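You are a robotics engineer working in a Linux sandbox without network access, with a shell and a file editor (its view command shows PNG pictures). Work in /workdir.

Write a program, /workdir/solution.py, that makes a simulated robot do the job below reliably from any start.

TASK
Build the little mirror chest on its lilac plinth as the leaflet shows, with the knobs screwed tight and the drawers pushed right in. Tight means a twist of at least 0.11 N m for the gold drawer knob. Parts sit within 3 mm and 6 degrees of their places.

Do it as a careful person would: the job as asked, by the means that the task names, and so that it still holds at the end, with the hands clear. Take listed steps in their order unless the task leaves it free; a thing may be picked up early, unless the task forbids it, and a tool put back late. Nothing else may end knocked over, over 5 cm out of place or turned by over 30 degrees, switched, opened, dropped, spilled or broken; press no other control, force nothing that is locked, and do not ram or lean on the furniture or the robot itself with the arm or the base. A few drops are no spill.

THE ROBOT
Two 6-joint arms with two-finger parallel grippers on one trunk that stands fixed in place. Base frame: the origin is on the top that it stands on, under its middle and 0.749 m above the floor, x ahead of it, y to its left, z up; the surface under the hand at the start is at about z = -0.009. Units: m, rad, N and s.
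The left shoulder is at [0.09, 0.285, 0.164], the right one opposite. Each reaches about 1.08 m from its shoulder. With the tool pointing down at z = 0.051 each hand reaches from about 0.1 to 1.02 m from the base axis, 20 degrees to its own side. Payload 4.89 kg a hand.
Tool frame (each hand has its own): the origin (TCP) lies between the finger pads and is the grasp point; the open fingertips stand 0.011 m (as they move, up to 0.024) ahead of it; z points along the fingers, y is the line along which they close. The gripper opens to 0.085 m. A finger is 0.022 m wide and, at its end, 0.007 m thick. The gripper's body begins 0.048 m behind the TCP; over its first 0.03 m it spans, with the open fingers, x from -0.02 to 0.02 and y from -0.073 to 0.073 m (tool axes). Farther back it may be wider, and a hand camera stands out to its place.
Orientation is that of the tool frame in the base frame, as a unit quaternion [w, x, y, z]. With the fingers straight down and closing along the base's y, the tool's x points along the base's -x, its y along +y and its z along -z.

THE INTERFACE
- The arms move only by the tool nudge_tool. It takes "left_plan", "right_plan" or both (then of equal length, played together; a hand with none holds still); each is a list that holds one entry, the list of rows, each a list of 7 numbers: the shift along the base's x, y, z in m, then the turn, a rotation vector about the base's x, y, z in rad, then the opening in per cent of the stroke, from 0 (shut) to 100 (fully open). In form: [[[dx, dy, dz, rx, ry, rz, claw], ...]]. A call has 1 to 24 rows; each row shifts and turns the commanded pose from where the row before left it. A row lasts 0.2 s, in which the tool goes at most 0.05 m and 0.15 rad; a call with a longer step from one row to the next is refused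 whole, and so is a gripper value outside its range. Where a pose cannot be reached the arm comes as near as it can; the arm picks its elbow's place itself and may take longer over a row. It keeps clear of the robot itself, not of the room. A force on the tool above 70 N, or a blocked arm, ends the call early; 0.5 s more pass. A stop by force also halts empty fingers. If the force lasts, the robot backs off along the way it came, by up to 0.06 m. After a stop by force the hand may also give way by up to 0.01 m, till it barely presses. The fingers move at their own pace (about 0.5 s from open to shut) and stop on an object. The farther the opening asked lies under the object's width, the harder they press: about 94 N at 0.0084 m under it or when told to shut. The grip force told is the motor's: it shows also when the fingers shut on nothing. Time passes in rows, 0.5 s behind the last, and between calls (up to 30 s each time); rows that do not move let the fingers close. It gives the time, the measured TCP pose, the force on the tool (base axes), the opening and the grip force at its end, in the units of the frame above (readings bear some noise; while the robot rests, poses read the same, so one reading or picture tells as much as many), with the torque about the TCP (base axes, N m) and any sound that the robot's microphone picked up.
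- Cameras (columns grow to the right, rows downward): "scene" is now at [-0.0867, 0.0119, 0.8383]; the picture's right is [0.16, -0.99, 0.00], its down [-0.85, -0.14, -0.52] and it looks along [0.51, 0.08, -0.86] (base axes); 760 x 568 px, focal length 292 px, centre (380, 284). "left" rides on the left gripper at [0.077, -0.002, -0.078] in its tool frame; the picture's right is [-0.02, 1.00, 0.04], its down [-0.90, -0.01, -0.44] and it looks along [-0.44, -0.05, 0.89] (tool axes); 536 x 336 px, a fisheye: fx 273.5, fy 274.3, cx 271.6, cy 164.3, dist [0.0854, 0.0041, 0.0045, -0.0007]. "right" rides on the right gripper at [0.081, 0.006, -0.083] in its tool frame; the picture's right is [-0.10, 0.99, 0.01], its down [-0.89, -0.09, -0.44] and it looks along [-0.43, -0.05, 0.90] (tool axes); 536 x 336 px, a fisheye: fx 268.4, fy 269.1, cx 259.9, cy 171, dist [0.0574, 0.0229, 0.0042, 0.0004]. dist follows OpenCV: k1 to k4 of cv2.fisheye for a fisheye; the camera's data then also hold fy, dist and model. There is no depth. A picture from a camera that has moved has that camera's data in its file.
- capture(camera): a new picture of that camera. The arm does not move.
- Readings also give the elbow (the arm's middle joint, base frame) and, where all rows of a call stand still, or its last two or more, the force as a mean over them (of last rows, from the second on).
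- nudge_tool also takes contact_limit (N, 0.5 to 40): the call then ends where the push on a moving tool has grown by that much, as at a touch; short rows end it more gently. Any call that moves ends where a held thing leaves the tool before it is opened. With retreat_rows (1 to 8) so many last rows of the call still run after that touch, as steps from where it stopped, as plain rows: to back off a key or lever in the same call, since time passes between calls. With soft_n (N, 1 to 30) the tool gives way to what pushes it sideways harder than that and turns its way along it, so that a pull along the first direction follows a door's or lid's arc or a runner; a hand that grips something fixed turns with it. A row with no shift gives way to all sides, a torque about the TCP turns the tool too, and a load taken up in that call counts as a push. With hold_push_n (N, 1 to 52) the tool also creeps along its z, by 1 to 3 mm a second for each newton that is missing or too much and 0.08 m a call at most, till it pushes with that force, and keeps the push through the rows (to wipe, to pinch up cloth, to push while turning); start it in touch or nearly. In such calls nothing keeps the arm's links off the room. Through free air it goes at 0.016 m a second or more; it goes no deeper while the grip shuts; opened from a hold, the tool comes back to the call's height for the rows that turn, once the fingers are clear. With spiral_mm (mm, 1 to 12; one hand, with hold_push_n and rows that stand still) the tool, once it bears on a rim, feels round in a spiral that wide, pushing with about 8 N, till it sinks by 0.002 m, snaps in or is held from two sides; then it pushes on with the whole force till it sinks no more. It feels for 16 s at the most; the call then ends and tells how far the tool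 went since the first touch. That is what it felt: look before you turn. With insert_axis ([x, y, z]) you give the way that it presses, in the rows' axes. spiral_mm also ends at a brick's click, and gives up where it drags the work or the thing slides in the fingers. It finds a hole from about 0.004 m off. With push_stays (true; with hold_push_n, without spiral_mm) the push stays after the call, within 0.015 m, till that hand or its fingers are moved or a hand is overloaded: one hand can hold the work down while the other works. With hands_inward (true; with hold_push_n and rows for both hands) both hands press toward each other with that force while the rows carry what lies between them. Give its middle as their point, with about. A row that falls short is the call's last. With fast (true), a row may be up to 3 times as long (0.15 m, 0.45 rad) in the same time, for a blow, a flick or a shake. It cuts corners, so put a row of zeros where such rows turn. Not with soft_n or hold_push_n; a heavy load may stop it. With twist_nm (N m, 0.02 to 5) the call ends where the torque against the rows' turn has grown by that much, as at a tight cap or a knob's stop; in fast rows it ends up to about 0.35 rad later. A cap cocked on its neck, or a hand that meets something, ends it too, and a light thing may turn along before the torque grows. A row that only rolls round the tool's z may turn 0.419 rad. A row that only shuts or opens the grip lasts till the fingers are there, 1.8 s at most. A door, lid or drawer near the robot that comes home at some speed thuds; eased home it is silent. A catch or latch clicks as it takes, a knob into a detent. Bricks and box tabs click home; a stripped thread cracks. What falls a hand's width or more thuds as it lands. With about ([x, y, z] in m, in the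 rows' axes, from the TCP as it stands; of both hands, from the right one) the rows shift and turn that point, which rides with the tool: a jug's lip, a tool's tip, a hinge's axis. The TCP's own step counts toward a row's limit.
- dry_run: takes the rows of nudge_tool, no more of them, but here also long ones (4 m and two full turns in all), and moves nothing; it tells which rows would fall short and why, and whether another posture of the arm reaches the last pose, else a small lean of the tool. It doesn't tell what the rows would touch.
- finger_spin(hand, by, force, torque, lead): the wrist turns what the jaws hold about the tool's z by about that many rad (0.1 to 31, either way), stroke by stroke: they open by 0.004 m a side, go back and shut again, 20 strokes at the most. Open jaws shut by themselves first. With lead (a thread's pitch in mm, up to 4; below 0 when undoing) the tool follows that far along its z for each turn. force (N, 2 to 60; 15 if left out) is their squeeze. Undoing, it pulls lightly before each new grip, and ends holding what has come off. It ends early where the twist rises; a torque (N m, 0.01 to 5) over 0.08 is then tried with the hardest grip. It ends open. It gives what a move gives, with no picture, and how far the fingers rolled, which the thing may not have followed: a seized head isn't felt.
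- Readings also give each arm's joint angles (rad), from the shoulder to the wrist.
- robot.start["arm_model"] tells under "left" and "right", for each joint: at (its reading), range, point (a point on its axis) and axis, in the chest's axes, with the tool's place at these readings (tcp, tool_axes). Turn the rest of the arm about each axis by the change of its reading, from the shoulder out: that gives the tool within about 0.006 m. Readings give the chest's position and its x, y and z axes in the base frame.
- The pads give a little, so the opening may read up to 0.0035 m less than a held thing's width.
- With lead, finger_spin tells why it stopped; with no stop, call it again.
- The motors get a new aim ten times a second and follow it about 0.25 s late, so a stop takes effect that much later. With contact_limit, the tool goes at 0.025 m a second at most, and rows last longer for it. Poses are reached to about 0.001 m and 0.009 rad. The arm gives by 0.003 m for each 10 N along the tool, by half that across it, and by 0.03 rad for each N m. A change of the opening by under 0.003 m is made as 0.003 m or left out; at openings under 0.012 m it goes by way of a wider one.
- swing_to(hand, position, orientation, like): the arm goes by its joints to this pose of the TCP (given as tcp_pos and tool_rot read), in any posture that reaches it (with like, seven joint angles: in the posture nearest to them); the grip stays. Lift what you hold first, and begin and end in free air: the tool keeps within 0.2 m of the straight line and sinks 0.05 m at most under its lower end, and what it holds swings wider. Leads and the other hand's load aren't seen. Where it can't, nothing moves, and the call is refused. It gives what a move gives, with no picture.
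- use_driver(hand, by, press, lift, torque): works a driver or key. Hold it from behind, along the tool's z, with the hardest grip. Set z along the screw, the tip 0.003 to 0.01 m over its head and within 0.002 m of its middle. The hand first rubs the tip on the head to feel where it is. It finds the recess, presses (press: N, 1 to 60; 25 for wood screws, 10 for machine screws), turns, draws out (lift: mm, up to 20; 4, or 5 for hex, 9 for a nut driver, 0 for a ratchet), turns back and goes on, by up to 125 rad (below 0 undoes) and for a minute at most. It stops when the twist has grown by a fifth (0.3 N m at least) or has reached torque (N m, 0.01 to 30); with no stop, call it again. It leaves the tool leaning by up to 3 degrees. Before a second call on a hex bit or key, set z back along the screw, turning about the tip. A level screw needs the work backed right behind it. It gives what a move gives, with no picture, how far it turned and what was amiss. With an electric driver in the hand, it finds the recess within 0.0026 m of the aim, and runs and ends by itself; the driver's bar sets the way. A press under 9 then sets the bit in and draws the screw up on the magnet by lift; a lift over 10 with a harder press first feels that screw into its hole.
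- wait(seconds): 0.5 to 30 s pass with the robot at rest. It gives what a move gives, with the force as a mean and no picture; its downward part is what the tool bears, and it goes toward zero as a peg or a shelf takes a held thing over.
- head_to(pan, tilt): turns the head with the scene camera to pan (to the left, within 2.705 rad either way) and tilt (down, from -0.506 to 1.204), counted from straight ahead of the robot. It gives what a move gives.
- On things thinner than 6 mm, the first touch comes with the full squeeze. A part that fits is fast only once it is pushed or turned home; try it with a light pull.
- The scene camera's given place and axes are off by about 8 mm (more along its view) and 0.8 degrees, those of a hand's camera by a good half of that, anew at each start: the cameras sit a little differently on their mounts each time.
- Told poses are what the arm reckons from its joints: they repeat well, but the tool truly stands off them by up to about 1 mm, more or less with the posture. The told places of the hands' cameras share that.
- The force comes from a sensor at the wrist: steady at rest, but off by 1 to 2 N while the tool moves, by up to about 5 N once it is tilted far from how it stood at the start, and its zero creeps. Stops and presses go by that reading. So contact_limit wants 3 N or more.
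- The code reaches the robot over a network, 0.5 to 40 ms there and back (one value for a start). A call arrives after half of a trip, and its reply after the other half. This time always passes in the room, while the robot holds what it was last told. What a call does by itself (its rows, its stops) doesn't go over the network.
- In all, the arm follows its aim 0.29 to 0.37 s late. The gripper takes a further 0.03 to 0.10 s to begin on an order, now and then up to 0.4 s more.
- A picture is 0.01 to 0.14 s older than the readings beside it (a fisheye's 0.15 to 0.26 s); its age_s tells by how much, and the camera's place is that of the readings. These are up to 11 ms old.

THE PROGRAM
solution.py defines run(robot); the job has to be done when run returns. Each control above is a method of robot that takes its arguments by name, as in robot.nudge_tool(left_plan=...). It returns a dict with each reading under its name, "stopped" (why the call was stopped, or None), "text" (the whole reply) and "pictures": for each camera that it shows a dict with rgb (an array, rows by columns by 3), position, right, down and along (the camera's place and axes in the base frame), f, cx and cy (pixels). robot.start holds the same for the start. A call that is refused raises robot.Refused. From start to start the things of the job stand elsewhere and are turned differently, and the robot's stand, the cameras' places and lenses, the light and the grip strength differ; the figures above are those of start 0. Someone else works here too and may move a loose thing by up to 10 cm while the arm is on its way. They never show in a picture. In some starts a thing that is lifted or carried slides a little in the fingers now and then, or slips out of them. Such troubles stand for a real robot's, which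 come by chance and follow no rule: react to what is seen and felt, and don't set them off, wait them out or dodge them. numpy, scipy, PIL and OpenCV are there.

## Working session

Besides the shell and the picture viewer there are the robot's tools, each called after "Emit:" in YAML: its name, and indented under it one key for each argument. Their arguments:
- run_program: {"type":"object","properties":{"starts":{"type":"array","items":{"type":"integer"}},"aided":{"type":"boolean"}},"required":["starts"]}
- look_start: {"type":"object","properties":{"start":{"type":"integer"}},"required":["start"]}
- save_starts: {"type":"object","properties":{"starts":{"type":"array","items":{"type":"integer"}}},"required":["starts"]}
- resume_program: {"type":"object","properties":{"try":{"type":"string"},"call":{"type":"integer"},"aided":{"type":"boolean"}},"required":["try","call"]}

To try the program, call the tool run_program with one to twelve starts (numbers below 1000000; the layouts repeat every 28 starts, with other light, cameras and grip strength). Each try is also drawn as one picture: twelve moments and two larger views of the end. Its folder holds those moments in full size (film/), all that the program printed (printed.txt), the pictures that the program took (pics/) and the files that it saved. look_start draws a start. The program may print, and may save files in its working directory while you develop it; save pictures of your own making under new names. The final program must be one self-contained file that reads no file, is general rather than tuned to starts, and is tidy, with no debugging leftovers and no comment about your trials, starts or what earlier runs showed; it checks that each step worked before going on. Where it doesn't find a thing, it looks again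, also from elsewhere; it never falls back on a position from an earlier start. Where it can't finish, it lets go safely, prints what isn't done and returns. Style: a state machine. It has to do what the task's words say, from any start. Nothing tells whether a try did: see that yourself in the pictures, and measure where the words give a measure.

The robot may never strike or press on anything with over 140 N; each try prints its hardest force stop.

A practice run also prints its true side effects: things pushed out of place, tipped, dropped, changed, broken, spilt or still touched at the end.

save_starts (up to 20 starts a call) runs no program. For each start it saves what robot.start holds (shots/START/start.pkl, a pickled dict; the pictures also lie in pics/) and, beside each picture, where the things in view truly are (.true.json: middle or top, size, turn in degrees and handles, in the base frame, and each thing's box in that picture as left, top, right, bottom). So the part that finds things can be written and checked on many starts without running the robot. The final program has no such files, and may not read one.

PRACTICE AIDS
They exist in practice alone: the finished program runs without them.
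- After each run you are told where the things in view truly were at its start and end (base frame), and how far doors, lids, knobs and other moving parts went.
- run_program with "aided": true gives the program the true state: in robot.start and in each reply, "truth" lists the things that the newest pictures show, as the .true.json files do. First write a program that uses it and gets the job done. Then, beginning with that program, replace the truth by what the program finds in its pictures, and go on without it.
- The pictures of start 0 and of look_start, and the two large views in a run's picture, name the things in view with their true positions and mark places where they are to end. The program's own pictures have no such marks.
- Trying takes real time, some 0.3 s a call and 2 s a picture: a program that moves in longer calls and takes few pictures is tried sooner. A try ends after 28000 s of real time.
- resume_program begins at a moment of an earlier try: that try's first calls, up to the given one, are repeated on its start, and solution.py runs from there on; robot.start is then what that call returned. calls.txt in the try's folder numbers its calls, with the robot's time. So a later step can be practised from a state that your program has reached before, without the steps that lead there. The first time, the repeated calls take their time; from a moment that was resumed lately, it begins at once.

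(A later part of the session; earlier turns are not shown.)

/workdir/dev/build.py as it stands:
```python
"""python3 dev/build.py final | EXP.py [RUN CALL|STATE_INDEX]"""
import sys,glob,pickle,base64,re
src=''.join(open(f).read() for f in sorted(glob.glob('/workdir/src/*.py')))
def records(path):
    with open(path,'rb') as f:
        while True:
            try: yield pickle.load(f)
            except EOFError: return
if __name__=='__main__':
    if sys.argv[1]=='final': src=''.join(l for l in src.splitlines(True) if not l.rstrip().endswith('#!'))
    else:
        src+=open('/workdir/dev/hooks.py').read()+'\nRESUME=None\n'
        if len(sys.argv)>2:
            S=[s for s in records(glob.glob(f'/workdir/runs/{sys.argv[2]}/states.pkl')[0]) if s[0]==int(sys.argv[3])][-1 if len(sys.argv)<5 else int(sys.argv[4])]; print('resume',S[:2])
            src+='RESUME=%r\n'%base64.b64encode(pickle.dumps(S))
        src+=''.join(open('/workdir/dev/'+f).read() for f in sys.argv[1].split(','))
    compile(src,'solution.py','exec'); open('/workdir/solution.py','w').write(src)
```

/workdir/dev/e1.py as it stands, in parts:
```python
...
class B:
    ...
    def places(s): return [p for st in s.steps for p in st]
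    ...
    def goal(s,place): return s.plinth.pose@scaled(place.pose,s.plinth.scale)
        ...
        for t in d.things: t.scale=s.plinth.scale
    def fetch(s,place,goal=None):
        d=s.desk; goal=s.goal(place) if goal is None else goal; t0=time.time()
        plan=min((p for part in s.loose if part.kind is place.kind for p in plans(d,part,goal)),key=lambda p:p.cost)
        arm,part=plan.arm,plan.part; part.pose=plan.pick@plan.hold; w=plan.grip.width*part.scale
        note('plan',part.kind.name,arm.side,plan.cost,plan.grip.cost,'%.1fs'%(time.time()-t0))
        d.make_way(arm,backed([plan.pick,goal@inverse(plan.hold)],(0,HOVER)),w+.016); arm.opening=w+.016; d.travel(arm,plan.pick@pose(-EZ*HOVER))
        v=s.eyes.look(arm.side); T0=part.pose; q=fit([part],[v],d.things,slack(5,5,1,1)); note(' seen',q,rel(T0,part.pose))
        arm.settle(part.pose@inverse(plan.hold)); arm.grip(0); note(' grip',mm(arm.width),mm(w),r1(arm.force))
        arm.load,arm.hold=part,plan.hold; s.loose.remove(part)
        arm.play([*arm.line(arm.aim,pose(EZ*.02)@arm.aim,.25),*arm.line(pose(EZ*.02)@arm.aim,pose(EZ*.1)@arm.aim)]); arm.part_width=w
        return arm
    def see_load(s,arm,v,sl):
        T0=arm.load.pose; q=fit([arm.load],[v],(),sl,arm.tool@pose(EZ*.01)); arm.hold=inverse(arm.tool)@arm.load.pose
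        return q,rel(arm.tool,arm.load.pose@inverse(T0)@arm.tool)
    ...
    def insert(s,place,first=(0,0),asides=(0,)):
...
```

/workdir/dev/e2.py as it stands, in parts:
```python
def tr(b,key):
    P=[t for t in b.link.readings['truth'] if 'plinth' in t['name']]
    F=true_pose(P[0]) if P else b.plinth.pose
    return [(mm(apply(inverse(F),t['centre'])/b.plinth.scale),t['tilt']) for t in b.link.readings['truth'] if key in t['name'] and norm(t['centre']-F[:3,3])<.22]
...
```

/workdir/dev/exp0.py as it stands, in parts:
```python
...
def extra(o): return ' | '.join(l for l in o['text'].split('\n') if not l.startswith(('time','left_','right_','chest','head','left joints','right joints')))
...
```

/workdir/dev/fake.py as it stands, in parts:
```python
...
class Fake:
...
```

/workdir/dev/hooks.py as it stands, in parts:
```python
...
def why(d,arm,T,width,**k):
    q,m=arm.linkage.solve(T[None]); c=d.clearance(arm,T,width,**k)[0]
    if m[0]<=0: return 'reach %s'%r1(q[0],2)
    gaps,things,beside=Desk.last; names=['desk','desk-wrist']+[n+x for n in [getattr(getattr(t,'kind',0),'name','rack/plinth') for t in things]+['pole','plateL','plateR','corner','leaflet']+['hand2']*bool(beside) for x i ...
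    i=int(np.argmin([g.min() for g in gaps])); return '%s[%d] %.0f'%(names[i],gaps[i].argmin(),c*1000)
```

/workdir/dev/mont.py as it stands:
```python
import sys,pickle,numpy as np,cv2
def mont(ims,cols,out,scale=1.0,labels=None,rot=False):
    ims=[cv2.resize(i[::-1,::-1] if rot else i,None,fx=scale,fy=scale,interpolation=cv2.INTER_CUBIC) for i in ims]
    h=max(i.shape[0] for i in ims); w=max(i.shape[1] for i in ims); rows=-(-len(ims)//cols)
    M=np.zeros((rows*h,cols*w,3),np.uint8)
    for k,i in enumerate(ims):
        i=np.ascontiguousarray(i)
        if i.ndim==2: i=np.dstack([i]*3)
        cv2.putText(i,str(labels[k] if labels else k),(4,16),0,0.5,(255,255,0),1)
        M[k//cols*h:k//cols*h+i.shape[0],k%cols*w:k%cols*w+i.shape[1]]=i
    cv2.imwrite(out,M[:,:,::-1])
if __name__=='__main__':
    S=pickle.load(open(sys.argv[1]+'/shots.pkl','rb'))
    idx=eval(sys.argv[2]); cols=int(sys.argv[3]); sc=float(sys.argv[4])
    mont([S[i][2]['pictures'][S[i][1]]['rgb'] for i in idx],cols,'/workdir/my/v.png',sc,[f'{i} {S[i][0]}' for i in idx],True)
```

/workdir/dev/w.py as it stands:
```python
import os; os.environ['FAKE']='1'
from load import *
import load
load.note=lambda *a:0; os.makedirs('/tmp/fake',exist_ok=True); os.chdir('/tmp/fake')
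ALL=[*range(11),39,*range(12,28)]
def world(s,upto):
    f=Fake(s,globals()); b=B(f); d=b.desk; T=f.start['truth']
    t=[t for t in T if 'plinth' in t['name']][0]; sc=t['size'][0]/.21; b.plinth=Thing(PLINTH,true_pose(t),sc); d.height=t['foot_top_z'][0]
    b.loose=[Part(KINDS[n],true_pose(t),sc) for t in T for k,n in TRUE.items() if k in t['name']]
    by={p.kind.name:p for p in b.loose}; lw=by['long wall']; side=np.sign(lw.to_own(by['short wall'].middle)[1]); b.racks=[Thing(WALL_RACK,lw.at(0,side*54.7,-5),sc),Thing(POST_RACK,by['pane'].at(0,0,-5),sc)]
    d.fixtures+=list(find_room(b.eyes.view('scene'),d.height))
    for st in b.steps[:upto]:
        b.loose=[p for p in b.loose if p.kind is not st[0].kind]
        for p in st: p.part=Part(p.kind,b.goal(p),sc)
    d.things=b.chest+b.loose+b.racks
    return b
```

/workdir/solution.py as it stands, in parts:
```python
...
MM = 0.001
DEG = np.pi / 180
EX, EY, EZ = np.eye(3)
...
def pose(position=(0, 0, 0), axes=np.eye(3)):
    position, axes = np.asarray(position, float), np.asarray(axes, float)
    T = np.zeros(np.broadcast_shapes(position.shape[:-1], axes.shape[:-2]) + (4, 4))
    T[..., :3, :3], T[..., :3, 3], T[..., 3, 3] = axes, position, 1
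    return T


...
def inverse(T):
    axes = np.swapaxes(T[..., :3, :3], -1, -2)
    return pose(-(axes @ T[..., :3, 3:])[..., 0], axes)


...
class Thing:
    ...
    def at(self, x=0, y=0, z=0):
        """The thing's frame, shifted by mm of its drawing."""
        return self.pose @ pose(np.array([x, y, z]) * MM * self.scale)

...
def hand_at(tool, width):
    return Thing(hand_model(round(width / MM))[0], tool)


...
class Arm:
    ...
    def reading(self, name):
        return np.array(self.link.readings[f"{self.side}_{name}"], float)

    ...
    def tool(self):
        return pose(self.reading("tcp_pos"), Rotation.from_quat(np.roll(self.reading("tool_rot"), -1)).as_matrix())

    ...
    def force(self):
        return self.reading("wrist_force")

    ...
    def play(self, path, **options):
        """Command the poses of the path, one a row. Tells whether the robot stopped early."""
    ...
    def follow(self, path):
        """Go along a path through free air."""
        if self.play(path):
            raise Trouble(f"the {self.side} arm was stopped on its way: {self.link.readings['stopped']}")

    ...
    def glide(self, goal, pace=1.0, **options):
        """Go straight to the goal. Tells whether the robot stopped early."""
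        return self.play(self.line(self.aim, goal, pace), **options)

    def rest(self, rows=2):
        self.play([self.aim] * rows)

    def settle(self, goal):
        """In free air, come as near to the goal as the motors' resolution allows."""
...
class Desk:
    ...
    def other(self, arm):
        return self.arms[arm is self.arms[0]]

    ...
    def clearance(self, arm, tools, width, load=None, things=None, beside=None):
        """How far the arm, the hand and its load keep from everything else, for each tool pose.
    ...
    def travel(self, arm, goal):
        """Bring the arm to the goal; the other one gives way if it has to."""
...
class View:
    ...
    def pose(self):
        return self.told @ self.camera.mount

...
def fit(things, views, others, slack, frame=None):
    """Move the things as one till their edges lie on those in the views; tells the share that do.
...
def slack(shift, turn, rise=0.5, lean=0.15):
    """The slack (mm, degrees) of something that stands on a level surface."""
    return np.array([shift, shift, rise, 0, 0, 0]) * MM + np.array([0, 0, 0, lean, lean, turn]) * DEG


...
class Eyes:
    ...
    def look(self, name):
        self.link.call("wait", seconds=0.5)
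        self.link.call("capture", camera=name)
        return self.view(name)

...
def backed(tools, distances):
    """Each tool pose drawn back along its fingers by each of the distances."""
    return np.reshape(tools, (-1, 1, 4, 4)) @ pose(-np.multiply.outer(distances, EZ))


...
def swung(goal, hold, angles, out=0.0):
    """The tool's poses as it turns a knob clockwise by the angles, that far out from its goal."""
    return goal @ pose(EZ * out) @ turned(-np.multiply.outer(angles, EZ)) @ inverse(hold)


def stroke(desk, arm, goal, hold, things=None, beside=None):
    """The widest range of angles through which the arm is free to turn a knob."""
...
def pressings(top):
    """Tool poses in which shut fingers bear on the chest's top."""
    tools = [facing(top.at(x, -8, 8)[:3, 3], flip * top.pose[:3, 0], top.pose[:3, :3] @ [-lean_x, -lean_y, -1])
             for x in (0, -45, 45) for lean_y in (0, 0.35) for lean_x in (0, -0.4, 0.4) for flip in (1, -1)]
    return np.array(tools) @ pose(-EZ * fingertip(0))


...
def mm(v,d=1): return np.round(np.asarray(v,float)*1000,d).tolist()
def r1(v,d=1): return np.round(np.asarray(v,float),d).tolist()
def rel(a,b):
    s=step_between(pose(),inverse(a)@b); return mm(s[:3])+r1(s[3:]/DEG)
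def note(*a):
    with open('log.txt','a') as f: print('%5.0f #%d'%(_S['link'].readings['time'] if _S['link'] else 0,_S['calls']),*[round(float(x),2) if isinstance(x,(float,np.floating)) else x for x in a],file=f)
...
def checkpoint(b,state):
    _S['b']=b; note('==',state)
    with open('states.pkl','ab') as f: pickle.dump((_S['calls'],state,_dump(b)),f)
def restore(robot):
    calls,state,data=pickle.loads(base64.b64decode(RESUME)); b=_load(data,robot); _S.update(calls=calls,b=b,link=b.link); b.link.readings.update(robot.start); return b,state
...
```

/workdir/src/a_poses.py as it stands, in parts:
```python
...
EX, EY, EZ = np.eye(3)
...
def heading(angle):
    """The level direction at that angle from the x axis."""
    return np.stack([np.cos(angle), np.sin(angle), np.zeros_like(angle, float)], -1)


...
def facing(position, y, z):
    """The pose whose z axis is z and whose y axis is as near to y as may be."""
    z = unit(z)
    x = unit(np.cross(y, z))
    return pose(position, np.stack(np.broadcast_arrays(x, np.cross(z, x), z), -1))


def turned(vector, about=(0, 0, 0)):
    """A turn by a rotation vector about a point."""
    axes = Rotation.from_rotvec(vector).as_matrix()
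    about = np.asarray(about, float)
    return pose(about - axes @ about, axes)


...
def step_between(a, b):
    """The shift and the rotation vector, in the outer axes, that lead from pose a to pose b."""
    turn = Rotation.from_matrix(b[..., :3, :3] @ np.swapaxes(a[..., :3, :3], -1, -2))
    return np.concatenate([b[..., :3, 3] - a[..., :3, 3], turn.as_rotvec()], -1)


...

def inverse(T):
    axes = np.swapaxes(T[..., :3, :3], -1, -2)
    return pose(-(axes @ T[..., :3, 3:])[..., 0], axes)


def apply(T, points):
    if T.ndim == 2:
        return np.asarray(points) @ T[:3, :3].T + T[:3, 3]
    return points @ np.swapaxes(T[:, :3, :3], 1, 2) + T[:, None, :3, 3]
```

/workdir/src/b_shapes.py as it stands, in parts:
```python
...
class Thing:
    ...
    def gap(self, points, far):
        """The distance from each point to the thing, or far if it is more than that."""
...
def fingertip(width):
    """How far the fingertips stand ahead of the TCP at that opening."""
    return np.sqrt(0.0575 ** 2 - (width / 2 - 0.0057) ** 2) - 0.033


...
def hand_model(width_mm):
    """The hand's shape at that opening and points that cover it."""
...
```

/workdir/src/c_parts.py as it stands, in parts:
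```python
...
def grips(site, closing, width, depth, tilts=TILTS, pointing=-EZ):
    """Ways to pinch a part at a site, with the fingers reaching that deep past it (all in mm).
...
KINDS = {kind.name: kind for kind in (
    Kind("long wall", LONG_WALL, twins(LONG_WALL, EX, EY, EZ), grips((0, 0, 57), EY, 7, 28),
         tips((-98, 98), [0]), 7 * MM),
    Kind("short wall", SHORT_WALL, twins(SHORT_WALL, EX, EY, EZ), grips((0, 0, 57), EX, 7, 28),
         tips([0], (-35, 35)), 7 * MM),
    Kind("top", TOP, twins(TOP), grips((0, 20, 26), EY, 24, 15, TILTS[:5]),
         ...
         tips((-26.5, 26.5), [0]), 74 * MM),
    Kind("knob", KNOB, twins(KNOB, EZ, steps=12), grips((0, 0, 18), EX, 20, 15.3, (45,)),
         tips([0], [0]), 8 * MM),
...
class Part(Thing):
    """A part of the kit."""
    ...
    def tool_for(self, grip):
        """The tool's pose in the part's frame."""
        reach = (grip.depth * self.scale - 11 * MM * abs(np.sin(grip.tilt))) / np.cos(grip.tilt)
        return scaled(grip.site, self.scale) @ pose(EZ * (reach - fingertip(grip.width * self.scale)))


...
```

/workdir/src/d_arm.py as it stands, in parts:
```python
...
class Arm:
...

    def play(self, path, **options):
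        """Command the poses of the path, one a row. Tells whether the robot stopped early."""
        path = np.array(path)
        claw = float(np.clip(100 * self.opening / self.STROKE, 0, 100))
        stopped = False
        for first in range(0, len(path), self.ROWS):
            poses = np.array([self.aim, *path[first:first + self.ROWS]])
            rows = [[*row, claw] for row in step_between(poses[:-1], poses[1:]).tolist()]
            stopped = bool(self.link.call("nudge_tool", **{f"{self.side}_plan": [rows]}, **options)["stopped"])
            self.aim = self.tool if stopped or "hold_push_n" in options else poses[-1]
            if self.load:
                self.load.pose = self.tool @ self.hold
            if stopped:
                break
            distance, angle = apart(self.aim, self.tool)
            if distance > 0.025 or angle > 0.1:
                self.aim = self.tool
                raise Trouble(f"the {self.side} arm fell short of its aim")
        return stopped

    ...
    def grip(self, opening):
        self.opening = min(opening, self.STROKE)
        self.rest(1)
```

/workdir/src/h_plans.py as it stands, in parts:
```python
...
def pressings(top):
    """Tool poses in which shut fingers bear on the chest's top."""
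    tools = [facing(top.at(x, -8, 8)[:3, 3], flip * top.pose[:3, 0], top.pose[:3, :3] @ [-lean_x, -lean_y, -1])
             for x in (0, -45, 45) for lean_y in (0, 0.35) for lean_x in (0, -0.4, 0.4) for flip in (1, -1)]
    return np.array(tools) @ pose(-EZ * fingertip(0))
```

```bash
cd /workdir
cat >> dev/e2.py <<'EOF'
def hold_down(b,arm,tools):
    d=b.desk; o=d.other(arm); top=b.places[5].part; C=pressings(top); sc=[]
    for T in C:
        g=d.clearance(o,backed(T,(.012,.06)),0.).min()
        sc.append(-1 if g<.005 else d.clearance(arm,tools,.03,things=(),beside=hand_at(T,0)).mean()+T[2,2]*-.001)
    T=C[np.argmax(sc)]; note('press',np.argmax(sc),mm(d.clearance(arm,tools,.03,things=(),beside=hand_at(T,0)),0))
    o.opening=0; d.travel(o,pose(EZ*.03)@T); o.settle(pose(EZ*.003)@T); f0=o.force
    o.play([o.aim]*6,hold_push_n=18,push_stays=True,insert_axis=[0,0,-1]); o.busy=True; note('pressed',r1(o.force-f0),rel(T,o.tool))
def knob_start(b,place):
    d=b.desk; arm=b.fetch(place,b.goal(place)@pose(EZ*.006)); part=arm.load; sc=part.scale; G=b.goal(place)
    lo,hi=stroke(d,arm,G@pose(EZ*.004),arm.hold); note('stroke',lo/DEG,hi/DEG,'cam up',(G@inverse(arm.hold))[2,0]); b.range=lo,hi
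    d.travel(arm,swung(G,arm.hold,0.,.04)); v=b.eyes.look(arm.side); note(' load',*b.see_load(arm,v,np.r_[np.array([3,.7,3])*MM,np.array([1,7,1])*DEG]))
    hold_down(b,arm,np.vstack([swung(G,arm.hold,np.linspace(lo,hi,7),o) for o in (.003,.04)]))
    v=b.eyes.look(arm.side); T0=b.plinth.pose; note(' chest',fit(b.chest,[v],d.things,slack(6,3)),rel(T0,b.plinth.pose))
    dr=b.steps[3][b.steps[4].index(place)].part; T0=dr.pose; note(' drawer',fit([dr],[v],d.things,slack(1.5,1,.3,.3)),rel(T0,dr.pose))
    return arm,dr
def wrench(arm,G,w0=0): return np.r_[arm.force@G[:3,:3],(arm.reading('moment')+np.cross(arm.tool[:3,3]-G[:3,3],arm.force))@G[:3,:3]]-w0
def wr(w): return r1(w[:3]),r1(w[3:],2)
def knob_on(b,arm,dr,place,push=5):
    sc=dr.scale; lo,hi=b.range; G=dr.at(0,.5,72); b.G=G
    arm.follow(swung(G,arm.hold,np.linspace(0,lo,9),.03)); arm.settle(swung(G,arm.hold,lo,.011)); b.eyes.look(arm.side); w0=wrench(arm,G)
    for out in np.arange(9,1,-1)*MM:
        arm.play([swung(G,arm.hold,lo,out)]*3); w=wrench(arm,G,w0); note('  out',mm(out),*wr(w),rel(G,arm.load.pose))
        if w[2]>push: break
    arm.play(swung(G,arm.hold,np.linspace(lo,hi,16),out)); arm.rest(); note('  turned',*wr(wrench(arm,G,w0)),rel(G,arm.load.pose)); b.eyes.look(arm.side); note(tr(b,'floral'),tr(b,'knob'))
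    arm.glide(swung(G,arm.hold,hi,.02),.1); b.eyes.look(arm.side); note('  pulled',tr(b,'floral'),tr(b,'knob'))
EOF
cat > dev/x.py <<'EOF'
def run(robot):
    try:
        b,_=restore(robot); p=b.steps[4][1]
        arm,dr=knob_start(b,p); checkpoint(b,'knob held'); knob_on(b,arm,dr,p); checkpoint(b,'knob on')
    except Exception: note(traceback.format_exc()[-400:]); print('failed')
EOF
cat > dev/fakeres.py <<'EOF'
"""dry test of a resume build: python3 dev/fakeres.py START"""
import os,sys,runpy; os.environ['FAKE']='1'; sys.path.insert(0,'/workdir/dev')
from fake import *
import base64
G=runpy.run_path('/workdir/solution.py'); G=G['run'].__globals__; os.makedirs('/tmp/fake',exist_ok=True); os.chdir('/tmp/fake'); open('log.txt','w')
f=Fake(sys.argv[1],G); b=G['_load'](pickle.loads(base64.b64decode(G['RESUME']))[2],f); f.r.update(b.link.readings); f.start={**f.start,**b.link.readings}; G['run'](f); print(open('log.txt').read()[-int(sys.argv[2]) if len(sys.argv)>2 else 0:])
EOF
python3 dev/build.py e1.py,e2.py,x.py 017_start23 306 && python3 dev/fakeres.py 23 | cut -c1-200
```

```text
resume (306, 'drawer')
failed
  389 #306 plan knob left 3.3 0.0 0.4s
  394 #309  seen 1.0 [0.0, 0.0, 0.0, 0.0, 0.0, 0.0]
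  396 #311  grip 0.0 18.8 [0.5, -0.7, -3.0]
  397 #312 stroke -60.0 15.0 cam up -0.61
  402 #315  load 1.0 [-0.0, -0.0, -0.0, 0.0, -0.0, 0.0]
  402 #315 press 0 [-45.0, -71.0, -91.0, -81.0, -87.0, -85.0, -78.0, -61.0, -77.0, -93.0, -83.0, -71.0, -74.0, -78.0]
  414 #320 pressed [0.0, 0.0, 0.0] [-0.1, 0.5, -3.3, 0.1, -0.2, 0.2]
  415 #322  chest 1.0 [0.0, 0.0, 0.0, 0.0, 0.0, 0.0]
  415 #322  drawer 1.0 [0.0, 0.0, 0.0, 0.0, 0.0, 0.0]
  415 #322 == knob held
  415 #323 orkdir/dev/fake.py", line 20, in nudge_tool
    assert len(k[h+'_plan'][0])<=24 and np.linalg.norm(row[:3])<=.05 and np.linalg.norm(row[3:6])<=.15,row
           ^^^^^^^^^^^^^^^^^^^^^^^^^^^^^^^^^^^^^^^^^^^^^^^^^^^^^^^^^^^^^^^^^^^^^^^^^^^^^^^^^^^^^^^^^^^
AssertionError: [-0.04523358492390872, -0.32634149587536104, -0.541642820274687, 0.8647374615085343, -0.2895378163880356, 1.006556906407578, 0.0]
```

```bash
cd /workdir && sed -i 's/top.at(x, -8, 8)/top.at(x, -10, 8)/' src/h_plans.py && python3 - <<'EOF'
p='/workdir/dev/e2.py'; s=open(p).read()
s=s.replace("for o in (.003,.04)]))\n    v=","for o in (.003,.04)]))\n    d.travel(arm,swung(G,arm.hold,0.,.04)); v=")
s=s.replace("b.range=lo,hi\n","b.range=lo,hi; note([why(d,arm,swung(G,arm.hold,a,o),.029) for a in(lo-.13,hi+.13) for o in(.006,.019)])\n")
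open(p,'w').write(s)
EOF
python3 dev/build.py e1.py,e2.py,x.py 017_start23 306 && python3 dev/fakeres.py 23 | cut -c1-200 | head -12
```

```text
resume (306, 'drawer')
failed
  389 #306 plan knob left 3.3 0.0 0.4s
  394 #309  seen 1.0 [0.0, 0.0, 0.0, 0.0, 0.0, 0.0]
  396 #311  grip 0.0 18.8 [0.5, -0.7, -3.0]
  397 #312 stroke -60.0 15.0 cam up -0.61
  397 #312 ['reach [1.23, 0.53, 1.92, 1.96, 2.45, 3.02]', 'reach [1.24, 0.55, 1.88, 1.92, 2.44, 3.04]', 'top[0] 4', 'desk[438] 4']
  402 #315  load 1.0 [-0.0, -0.0, -0.0, 0.0, -0.0, 0.0]
  402 #315 press 28 [13.0, -2.0, -34.0, -55.0, -64.0, -75.0, -80.0, 13.0, -6.0, -36.0, -58.0, -75.0, -81.0, -79.0]
  414 #320 pressed [0.0, 0.0, 0.0] [-0.1, -0.7, -3.3, 0.1, 0.0, 0.1]
  414 #320 lution.py", line 1414, in knob_start
    d.travel(arm,swung(G,arm.hold,0.,.04)); v=b.eyes.look(arm.side); T0=b.plinth.pose; note(' chest',fit(b.chest,[v],d.things,slack(6,3)),rel(T0,b.plinth.pose))
    ~~~~~~~~^^^^^^^^^^^^^^^^^^^^^^^^^^^^^^
```

```bash
cd /workdir && cat > /tmp/t.py <<'EOF'
import sys; sys.path.insert(0,'/workdir/dev')
from w import *
b=world(23,4); d=b.desk; sc=b.plinth.scale; part=Part(KINDS['knob'],pose(),sc)
for p in b.steps[4][::2]: p.part=Part(p.kind,b.goal(p),sc)
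G=b.goal(b.steps[4][1]); A=np.arange(0,91,10)*DEG
for tilt in (35,45,55,65):
  for out in (.002,.006,.015):
    g=[g for g in grips((0,0,18),EX,20,15.3,(tilt,-tilt)) if (G@part.tool_for(g))[2,2]<0 and (G@part.tool_for(g))[2,0]<0][0]; hold=inverse(part.tool_for(g))
    P=apply(swung(G,hold,A,out),hand_model(27)[1])
    print(tilt,out,'desk',[int(x) for x in (P[...,2].min(1)-d.height)*1000],'chest',[int(x) for x in np.min([t.gap(P,.03).min(1) for t in b.chest if t is not b.steps[3][1].part],0)*1000])
EOF
python3 /tmp/t.py
```

```text
35 0.002 desk [3, 0, 0, -1, 0, 0, -7, -14, -22, -29] chest [5, 5, 5, 5, 3, 2, 1, 1, 0, 0]
35 0.006 desk [3, 0, 0, -1, 0, 0, -7, -14, -22, -29] chest [8, 8, 8, 8, 5, 3, 2, 1, 0, 0]
35 0.015 desk [3, 0, 0, -1, 0, 0, -7, -14, -22, -29] chest [16, 16, 15, 12, 11, 10, 9, 9, 9, 9]
45 0.002 desk [21, 18, 15, 12, 11, 5, -3, -11, -20, -29] chest [5, 5, 6, 5, 3, 2, 1, 0, 0, 0]
45 0.006 desk [21, 18, 15, 12, 11, 5, -3, -11, -20, -29] chest [8, 8, 8, 8, 6, 5, 2, 1, 0, 0]
45 0.015 desk [21, 18, 15, 12, 11, 5, -3, -11, -20, -29] chest [16, 16, 16, 14, 12, 10, 9, 9, 9, 9]
55 0.002 desk [22, 18, 15, 13, 11, 9, 0, -9, -19, -29] chest [5, 5, 5, 5, 3, 2, 1, 0, 0, 0]
55 0.006 desk [22, 18, 15, 13, 11, 9, 0, -9, -19, -29] chest [8, 8, 8, 8, 6, 3, 1, 0, 0, 0]
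55 0.015 desk [22, 18, 15, 13, 11, 9, 0, -9, -19, -29] chest [16, 16, 15, 13, 11, 10, 9, 9, 9, 9]
65 0.002 desk [21, 18, 15, 13, 11, 10, 2, -7, -18, -29] chest [5, 4, 4, 1, 1, 1, 0, -1, -1, 0]
65 0.006 desk [21, 18, 15, 13, 11, 10, 2, -7, -18, -29] chest [8, 8, 8, 5, 3, 1, 0, 0, 0, 0]
65 0.015 desk [21, 18, 15, 13, 11, 10, 2, -7, -18, -29] chest [16, 15, 13, 11, 10, 9, 9, 9, 9, 9]
```

```bash
cd /workdir && cat > /tmp/t.py <<'EOF'
import sys; sys.path.insert(0,'/workdir/dev')
from w import *
b=world(23,4); d=b.desk; sc=b.plinth.scale; part=Part(KINDS['knob'],pose(),sc); d.things=b.chest
print('leaflet',mm(d.fixtures[-1].pose[:3,3],0))
A=np.arange(-40,41,10)*DEG; top=b.places[5].part; tilt=int(sys.argv[1])
def press(top):
    tools=[facing(top.at(x,y,z)[:3,3],top.pose[:3,:3]@heading(np.array(r)),top.pose[:3,:3]@[-lx,-ly,-1]) for x,y,z,lx,ly in ((0,-10,8,0,0),(0,20,26,0,0),(0,20,26,0,.4),(0,20,26,.4,.3),(0,20,26,-.4,.3)) for r in (0,np.pi,np.pi/2,-np.pi/2)]
    return np.array(tools)@pose(-EZ*fingertip(0))
for x,y in ((.2,.05),(.27,.05),(.34,.05),(.27,.15),(.27,-.05)):
  row=[]
  for front in range(-180,180,20):
    M=pose((x,y,d.height))@turned(EZ*(front+90)*DEG)@inverse(b.plinth.pose)
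    for t in b.chest: t.pose=M@t.pose
    best=(0,'-',0)
    for arm in b.arms:
        o=d.other(arm); G=b.goal(b.steps[4][1])
        g=[g for g in grips((0,0,18),EX,20,15.3,(tilt,-tilt)) if (G@part.tool_for(g))[2,2]<0 and (G@part.tool_for(g))[2,0]<0][0]; hold=inverse(part.tool_for(g))
        T=np.vstack([swung(b.goal(p),hold,A,.008) for p in b.steps[4]]); free=d.clearance(arm,T,.027)>.003
        if free.reshape(3,-1).sum(1).min()<3: continue
        C=press(top); ok=d.clearance(o,C,0.,things=())>.01
        for k in np.flatnonzero(ok):
            n=(free&(d.clearance(arm,T,.027,things=(),beside=hand_at(C[k],0))>.003)).reshape(3,-1).sum(1).min()
            if n>best[0]: best=(n,arm.side[0],k)
            if n==9: break
    row.append('%d%s%-2d'%best)
  print((x,y),' '.join(row))
print('            ',' '.join('%-4d'%f for f in range(-180,180,20)))
EOF
(python3 /tmp/t.py 45 > /tmp/a45 & python3 /tmp/t.py 55 > /tmp/a55; wait); cat /tmp/a45 /tmp/a55
```

```text
leaflet [522.0, 4.0, -2.0]
(0.2, 0.05) 0-0  0-0  0-0  0-0  0-0  4r0  6r0  9r0  8r0  7l0  7l0  7l0  5l0  0-0  0-0  0-0  0-0  0-0 
(0.27, 0.05) 0-0  0-0  4r0  6r0  9r0  6r0  7r0  7r0  7r0  7l0  6l0  7l0  6l0  4l0  0-0  1r16 2r10 3l0 
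(0.34, 0.05) 7l0  6l8  6r0  8r0  9r0  8r0  6r0  0-0  0-0  0-0  0-0  0-0  7l0  5l0  0-0  0-0  0-0  0-0 
leaflet [522.0, 4.0, -2.0]
(0.2, 0.05) 0-0  0-0  0-0  3r0  5r0  5r0  6r0  8r0  9r0  8l4  8l0  7l0  5l0  3l0  0-0  0-0  0-0  0-0 
(0.27, 0.05) 5l0  6l8  6r0  7r0  9r0  8r0  8r0  8r0  9r0  7l4  8l0  8l0  6l0  4l0  0-0  2r16 2r16 3l0 
(0.34, 0.05) 9r8  9l8  7r0  8r0  9r0  8r0  7r0  4r0  0-0  0-0  0-0  4l0  7l0  6l0  0-0  0-0  0-0  0-0 Traceback (most recent call last):
  File "/tmp/t.py", line 17, in <module>
    g=[g for g in grips((0,0,18),EX,20,15.3,(tilt,-tilt)) if (G@part.tool_for(g))[2,2]<0 and (G@part.tool_for(g))[2,0]<0][0]; hold=inverse(part.tool_for(g))
      ~~~~~~~~~~~~~~~~~~~~~~~~~~~~~~~~~~~~~~~~~~~~~~~~~~~~~~~~~~~~~~~~~~~~~~~~~~~~~~~~~~~~~~~~~~~~~~~~~~~~~~~~~~~~~~~~~~~^^^
IndexError: list index out of range
Traceback (most recent call last):
  File "/tmp/t.py", line 17, in <module>
    g=[g for g in grips((0,0,18),EX,20,15.3,(tilt,-tilt)) if (G@part.tool_for(g))[2,2]<0 and (G@part.tool_for(g))[2,0]<0][0]; hold=inverse(part.tool_for(g))
      ~~~~~~~~~~~~~~~~~~~~~~~~~~~~~~~~~~~~~~~~~~~~~~~~~~~~~~~~~~~~~~~~~~~~~~~~~~~~~~~~~~~~~~~~~~~~~~~~~~~~~~~~~~~~~~~~~~~^^^
IndexError: list index out of range
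```

```bash
cd /workdir && python3 - <<'EOF'
p='/workdir/src/a_poses.py'; s=open(p).read()
s=s.replace('''def inverse(T):
    axes = np.swapaxes(T[..., :3, :3], -1, -2)
    return pose(-(axes @ T[..., :3, 3:])[..., 0], axes)
''','''def inverse(T):
    return np.linalg.inv(T)
''')
open(p,'w').write(s)
p='/workdir/src/c_parts.py'; s=open(p).read()
s=s.replace("20, 15.3, (45,))","20, 15.3, (55, 45))"); open(p,'w').write(s)
p='/workdir/dev/e1.py'; s=open(p).read()
s=s.replace("def fetch(s,place,goal=None):","def fetch(s,place,goal=None,extra=lambda p:0):").replace("key=lambda p:p.cost)","key=lambda p:p.cost+extra(p))"); open(p,'w').write(s)
p='/workdir/dev/e2.py'; s=open(p).read()
s=s.replace("b.goal(place)@pose(EZ*.006)); part=arm.load; sc=part.scale; G=b.goal(place)","b.goal(place)@pose(EZ*.006),lambda p:9*(p.arm.side=='left')); part=arm.load; sc=part.scale; G=b.goal(place)\n    arm.hold=min(arm.hold@part.twins,key=lambda h:(G@inverse(h))[2,2])")
open(p,'w').write(s)
EOF
python3 dev/build.py e1.py,e2.py,x.py 017_start23 306 && python3 dev/fakeres.py 23 | cut -c1-200 | head -12
```

```text
resume (306, 'drawer')
  389 #306 plan knob right 4.82 0.0 0.5s
  398 #310  seen 1.0 [0.0, 0.0, 0.0, -0.0, 0.0, 0.0]
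  400 #312  grip 0.0 18.8 [-0.1, 0.1, 0.6]
  401 #313 stroke -45.0 45.0 cam up -0.57
  401 #313 ['rack/plinth[0] 2', 'desk[505] 8', 'rack/plinth[0] 2', 'desk[438] 8']
  406 #316  load 1.0 [0.0, 0.0, 0.0, 0.0, 0.0, 0.0]
  406 #316 press 28 [10.0, 13.0, 17.0, 23.0, 13.0, 12.0, 10.0, 11.0, 13.0, 17.0, 23.0, 17.0, 13.0, 11.0]
  412 #319 pressed [0.0, 0.0, 0.0] [0.1, -0.6, -2.7, 0.2, 0.1, 0.0]
  414 #322  chest 1.0 [0.0, 0.0, 0.0, 0.0, 0.0, 0.0]
  414 #322  drawer 1.0 [0.0, 0.0, -0.0, 0.0, -0.0, -0.0]
  414 #322 == knob held
  418 #327   out 9.0 [0.0, 0.0, 0.0] [0.0, 0.0, 0.0] [0.0, -0.0, 9.0, -0.0, 0.0, 45.0]
```

Emit:
resume_program:
  try: "017_start23"
  call: 306
  aided: true

```text
start 23: the program ran to its end; ended at 446 s after 38 calls; force stops 0; side effects: box top is still touched; box knob1 is still touched; picture: runs/018_start23/film.png
truly, at the start (base frame, m): lilac chest plinth middle [0.295, 0.048, 0.005], turned -19.0 degrees; short chest wall middle [0.313, 0.401, 0.029], turned 97.0 degrees; short chest wall middle [0.319, 0.349, 0.029], turned 97.0 degrees; short chest wall middle [0.326, 0.297, 0.029], turned 97.0 degrees; short chest wall middle [0.333, 0.245, 0.029], turned 97.0 degrees; long chest wall middle [0.399, 0.333, 0.029], turned 97.0 degrees; lilac chest top middle [0.562, 0.259, 0.01], turned 71.0 degrees; floral chest drawer middle [0.344, -0.111, 0.035], turned 34.0 degrees; floral chest drawer middle [0.366, -0.272, 0.035], turned 66.0 degrees; floral chest drawer middle [0.233, -0.327, 0.035], turned 140.0 degrees; grooved mirror post middle [0.423, -0.114, 0.045], turned 112.0 degrees; grooved mirror post middle [0.465, -0.297, 0.045], turned 100.0 degrees; acrylic mirror pane middle [0.444, -0.206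, 0.036], turned 103.0 degrees; lilac heart rail middle [0.429, 0.011, 0.017], turned -102.0 degrees; gold drawer knob middle [0.325, -0.179, 0.006], turned -101.0 degrees; gold drawer knob middle [0.206, -0.193, 0.006], turned -89.0 degrees
truly, at the end (base frame, m): lilac chest plinth middle [0.297, 0.052, 0.005], turned -17.0 degrees; short chest wall middle [0.381, 0.021, 0.033], turned -17.0 degrees; short chest wall middle [0.325, 0.039, 0.033], turned 163.0 degrees; short chest wall middle [0.268, 0.056, 0.033], turned 163.0 degrees; short chest wall middle [0.211, 0.073, 0.033], turned 163.0 degrees; long chest wall middle [0.308, 0.086, 0.033], turned -17.0 degrees; lilac chest top middle [0.298, 0.052, 0.068], turned -17.0 degrees; floral chest drawer middle [0.352, 0.029, 0.034], turned -17.0 degrees; floral chest drawer middle [0.292, 0.032, 0.035], turned -18.0 degrees; floral chest drawer middle [0.233, -0.327, 0.035], turned 140.0 degrees; grooved mirror post middle [0.423, -0.114, 0.045], turned 112.0 degrees; acrylic mirror pane middle [0.444, -0.206, 0.036], turned 103.0 degrees; lilac heart rail middle [0.429, 0.011, 0.017], turned -102.0 degrees; gold drawer knob middle [0.325, -0.179, 0.006], turned -101.0 degrees; gold drawer knob middle [0.279, -0.008, 0.034], turned 157.0 degrees; slotted parts rack middle [0.444, -0.206, 0.005], turned -77.0 degrees
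```

```bash
cd /workdir && cat $(ls -d runs/* | tail -1)/log.txt | cut -c1-250
```

```text
  389 #306 plan knob right 4.82 0.0 0.5s
  400 #310  seen 0.56 [1.0, -0.2, -0.0, 0.0, -0.0, 0.0]
  405 #314  grip 19.6 18.8 [-0.4, 0.3, -5.3]
  407 #315 stroke -45.0 45.0 cam up -0.57
  407 #315 ['rack/plinth[0] 2', 'desk[505] 8', 'rack/plinth[0] 2', 'desk[438] 8']
  412 #318  load 0.79 [0.2, -0.1, 0.2, 0.1, 2.8, 0.0]
  412 #318 press 14 [11.0, 13.0, 16.0, 23.0, 17.0, 13.0, 11.0, 11.0, 13.0, 17.0, 23.0, 18.0, 13.0, 11.0]
  420 #322 pressed [-2.1, 0.0, 15.8] [-0.0, 1.1, 0.1, -0.4, -0.1, -0.1]
  423 #325  chest 0.84 [0.0, 0.6, -0.4, 0.0, 0.1, -0.5]
  423 #325  drawer 0.97 [0.0, -0.0, 0.0, 0.0, 0.0, 0.0]
  423 #325 == knob held
  431 #332   out 9.0 [-0.1, 0.1, 0.0] [0.01, 0.01, -0.0] [0.2, -0.2, 8.7, -0.1, 0.0, 45.0]
  433 #333   out 8.0 [0.1, 0.1, 0.4] [0.02, 0.04, -0.02] [-0.1, -0.3, 7.6, -0.1, 0.0, 45.0]
  434 #334   out 7.0 [-0.0, 0.3, 0.3] [0.01, 0.06, -0.04] [-0.6, -0.1, 6.6, -0.1, 0.0, 45.0]
  435 #335   out 6.0 [1.0, -0.4, 2.5] [-0.0, -0.0, -0.01] [0.4, 0.0, 6.0, -0.3, -0.1, 45.1]
  437 #336   out 5.0 [0.8, -0.0, 3.4] [-0.02, -0.05, -0.03] [0.3, 0.0, 5.8, -0.3, -0.2, 45.0]
  438 #337   out 4.0 [1.0, 0.1, 5.7] [-0.05, -0.12, -0.01] [0.1, -0.0, 5.5, -0.5, -0.3, 45.0]
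  443 #339   turned [2.1, -6.3, 3.5] [0.54, 0.23, 0.08] [-0.6, 0.1, 5.0, -0.3, 0.3, -45.1]
  444 #341 [([63.1, -6.3, 38.3], 90), ([0.8, -6.4, 39.4], 91)] [([0.1, -51.2, 38.3], 91)]
  446 #344   pulled [([63.1, -6.3, 38.3], 90), ([1.1, -21.9, 39.4], 91)] [([0.3, -66.7, 38.3], 91)]
  446 #344 == knob on
```

```bash
cd /workdir && python3 dev/load.py 018_start23 "[310,325,331,344]" 2 1.2
```

```text
(no output)
```

View /workdir/my/v.png

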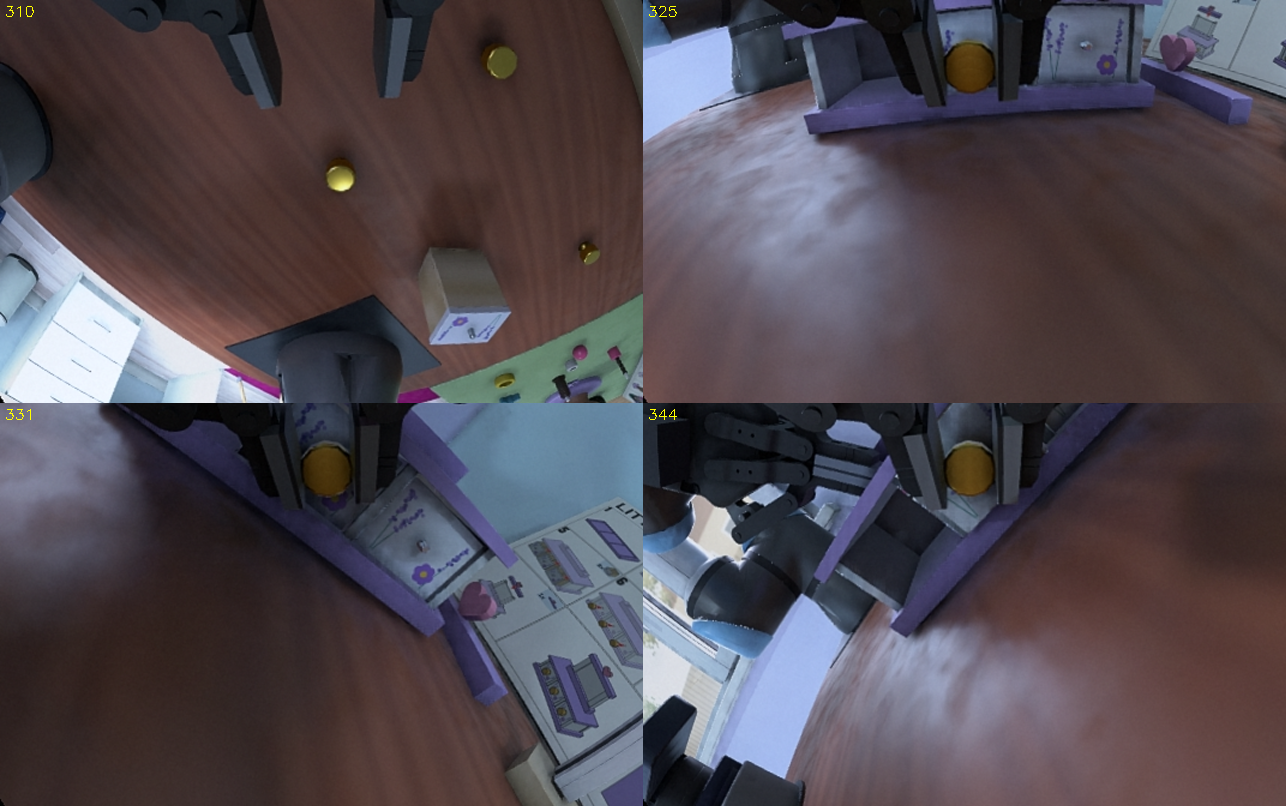

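```bash
cd /workdir && python3 - <<'EOF'
p='/workdir/src/d_arm.py'; s=open(p).read()
s=s.replace('''    def play(self, path, **options):
        """Command the poses of the path, one a row. Tells whether the robot stopped early."""
        path = np.array(path)
''','''    def play(self, path, pivot=None, **options):
        """Command the poses of the path, one a row. Tells whether the robot stopped early.

        With a pivot (a point in the tool frame), the rows are given for that point.
        """
        path, offset = np.array(path), pose() if pivot is None else pose(pivot)
''')
s=s.replace('''            rows = [[*row, claw] for row in step_between(poses[:-1], poses[1:]).tolist()]
''','''            rows = [[*row, claw] for row in step_between(poses[:-1] @ offset, poses[1:] @ offset).tolist()]
            if pivot is not None:
                options["about"] = (self.aim[:3, :3] @ pivot).tolist()
''')
open(p,'w').write(s)
EOF
cat > dev/x.py <<'EOF'
def run(robot):
    try:
        b,_=restore(robot); arm=b.arms[1]; G=b.G@pose(-EY*.0003); H=arm.hold; lo,hi=-40*DEG,40*DEG; w=arm.width; out=.012
        arm.glide(swung(G,H,45*DEG,out),.1); arm.load=None; arm.grip(w+.008); arm.glide(swung(G,H,hi,out))
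        for k in range(22):
            arm.play(swung(G,H,np.r_[np.linspace(hi,lo,12)[1:],lo],out)); w0=wrench(arm,G); arm.grip(w-.001); w1=wrench(arm,G,w0); gw=arm.width
            st=arm.play(swung(G,H,np.linspace(lo,hi,17)[1:],out),pivot=H[:3,3],twist_nm=.25); arm.rest(); w2=wrench(arm,G); gf=arm.reading('grip_force'); a=-rel(G,arm.tool@H)[5]
            arm.grip(w+.008); w3=wrench(arm,G)
            note(k,'grip',mm(gw),r1(gf),*wr(w1),'end',a,st,*wr(w2-w3),'drift',*wr(w3-w0),'press',r1(b.arms[0].force))
            if k%4==0 or st: b.eyes.look('right'); note(tr(b,'floral')[1:],tr(b,'knob'),tr(b,'top'))
            if st or (w2-w3)[5]>.2: break
        b.a=a*DEG; b.w=w; checkpoint(b,'snug')
    except Exception: note(traceback.format_exc()[-400:]); print('failed')
EOF
python3 dev/build.py e1.py,e2.py,x.py 018_start23 344 && python3 dev/fakeres.py 23 300| cut -c1-200 | head -12
```

```text
resume (344, 'knob on')
failed
,hi,17)[1:],out),pivot=H[:3,3],twist_nm=.25); arm.rest(); w2=wrench(arm,G); gf=arm.reading('grip_force'); a=-rel(G,arm.tool@H)[5]
  File "/workdir/solution.py", line 556, in play
    raise Trouble(f"the {self.side} arm fell short of its aim")
<run_path>.Trouble: the right arm fell short of its aim
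```

Emit:
resume_program:
  try: "018_start23"
  call: 344
  aided: true

```text
start 23: the program ran to its end; ended at 685 s after 125 calls; force stops 0; side effects: box top is still touched; picture: runs/019_start23/film.png
truly, at the start (base frame, m): lilac chest plinth middle [0.295, 0.048, 0.005], turned -19.0 degrees; short chest wall middle [0.313, 0.401, 0.029], turned 97.0 degrees; short chest wall middle [0.319, 0.349, 0.029], turned 97.0 degrees; short chest wall middle [0.326, 0.297, 0.029], turned 97.0 degrees; short chest wall middle [0.333, 0.245, 0.029], turned 97.0 degrees; long chest wall middle [0.399, 0.333, 0.029], turned 97.0 degrees; lilac chest top middle [0.562, 0.259, 0.01], turned 71.0 degrees; floral chest drawer middle [0.344, -0.111, 0.035], turned 34.0 degrees; floral chest drawer middle [0.366, -0.272, 0.035], turned 66.0 degrees; floral chest drawer middle [0.233, -0.327, 0.035], turned 140.0 degrees; grooved mirror post middle [0.423, -0.114, 0.045], turned 112.0 degrees; grooved mirror post middle [0.465, -0.297, 0.045], turned 100.0 degrees; acrylic mirror pane middle [0.444, -0.206, 0.036], turned 103.0 degrees; lilac heart rail middle [0.429, 0.011, 0.017], turned -102.0 degrees; gold drawer knob middle [0.325, -0.179, 0.006], turned -101.0 degrees; gold drawer knob middle [0.206, -0.193, 0.006], turned -89.0 degrees
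truly, at the end (base frame, m): lilac chest plinth middle [0.297, 0.052, 0.005], turned -17.0 degrees; short chest wall middle [0.381, 0.021, 0.033], turned -17.0 degrees; short chest wall middle [0.324, 0.038, 0.033], turned 163.0 degrees; short chest wall middle [0.268, 0.056, 0.033], turned 163.0 degrees; short chest wall middle [0.211, 0.073, 0.033], turned 163.0 degrees; long chest wall middle [0.308, 0.085, 0.033], turned -17.0 degrees; lilac chest top middle [0.298, 0.051, 0.068], turned -17.0 degrees; floral chest drawer middle [0.352, 0.029, 0.034], turned -17.0 degrees; floral chest drawer middle [0.296, 0.045, 0.034], turned -19.0 degrees; floral chest drawer middle [0.233, -0.327, 0.035], turned 140.0 degrees; grooved mirror post middle [0.423, -0.114, 0.045], turned 112.0 degrees; acrylic mirror pane middle [0.444, -0.206, 0.036], turned 103.0 degrees; lilac heart rail middle [0.429, 0.011, 0.017], turned -102.0 degrees; gold drawer knob middle [0.325, -0.179, 0.006], turned -101.0 degrees; gold drawer knob middle [0.283, 0.008, 0.034], turned -19.0 degrees; slotted parts rack middle [0.444, -0.206, 0.005], turned -77.0 degrees
```

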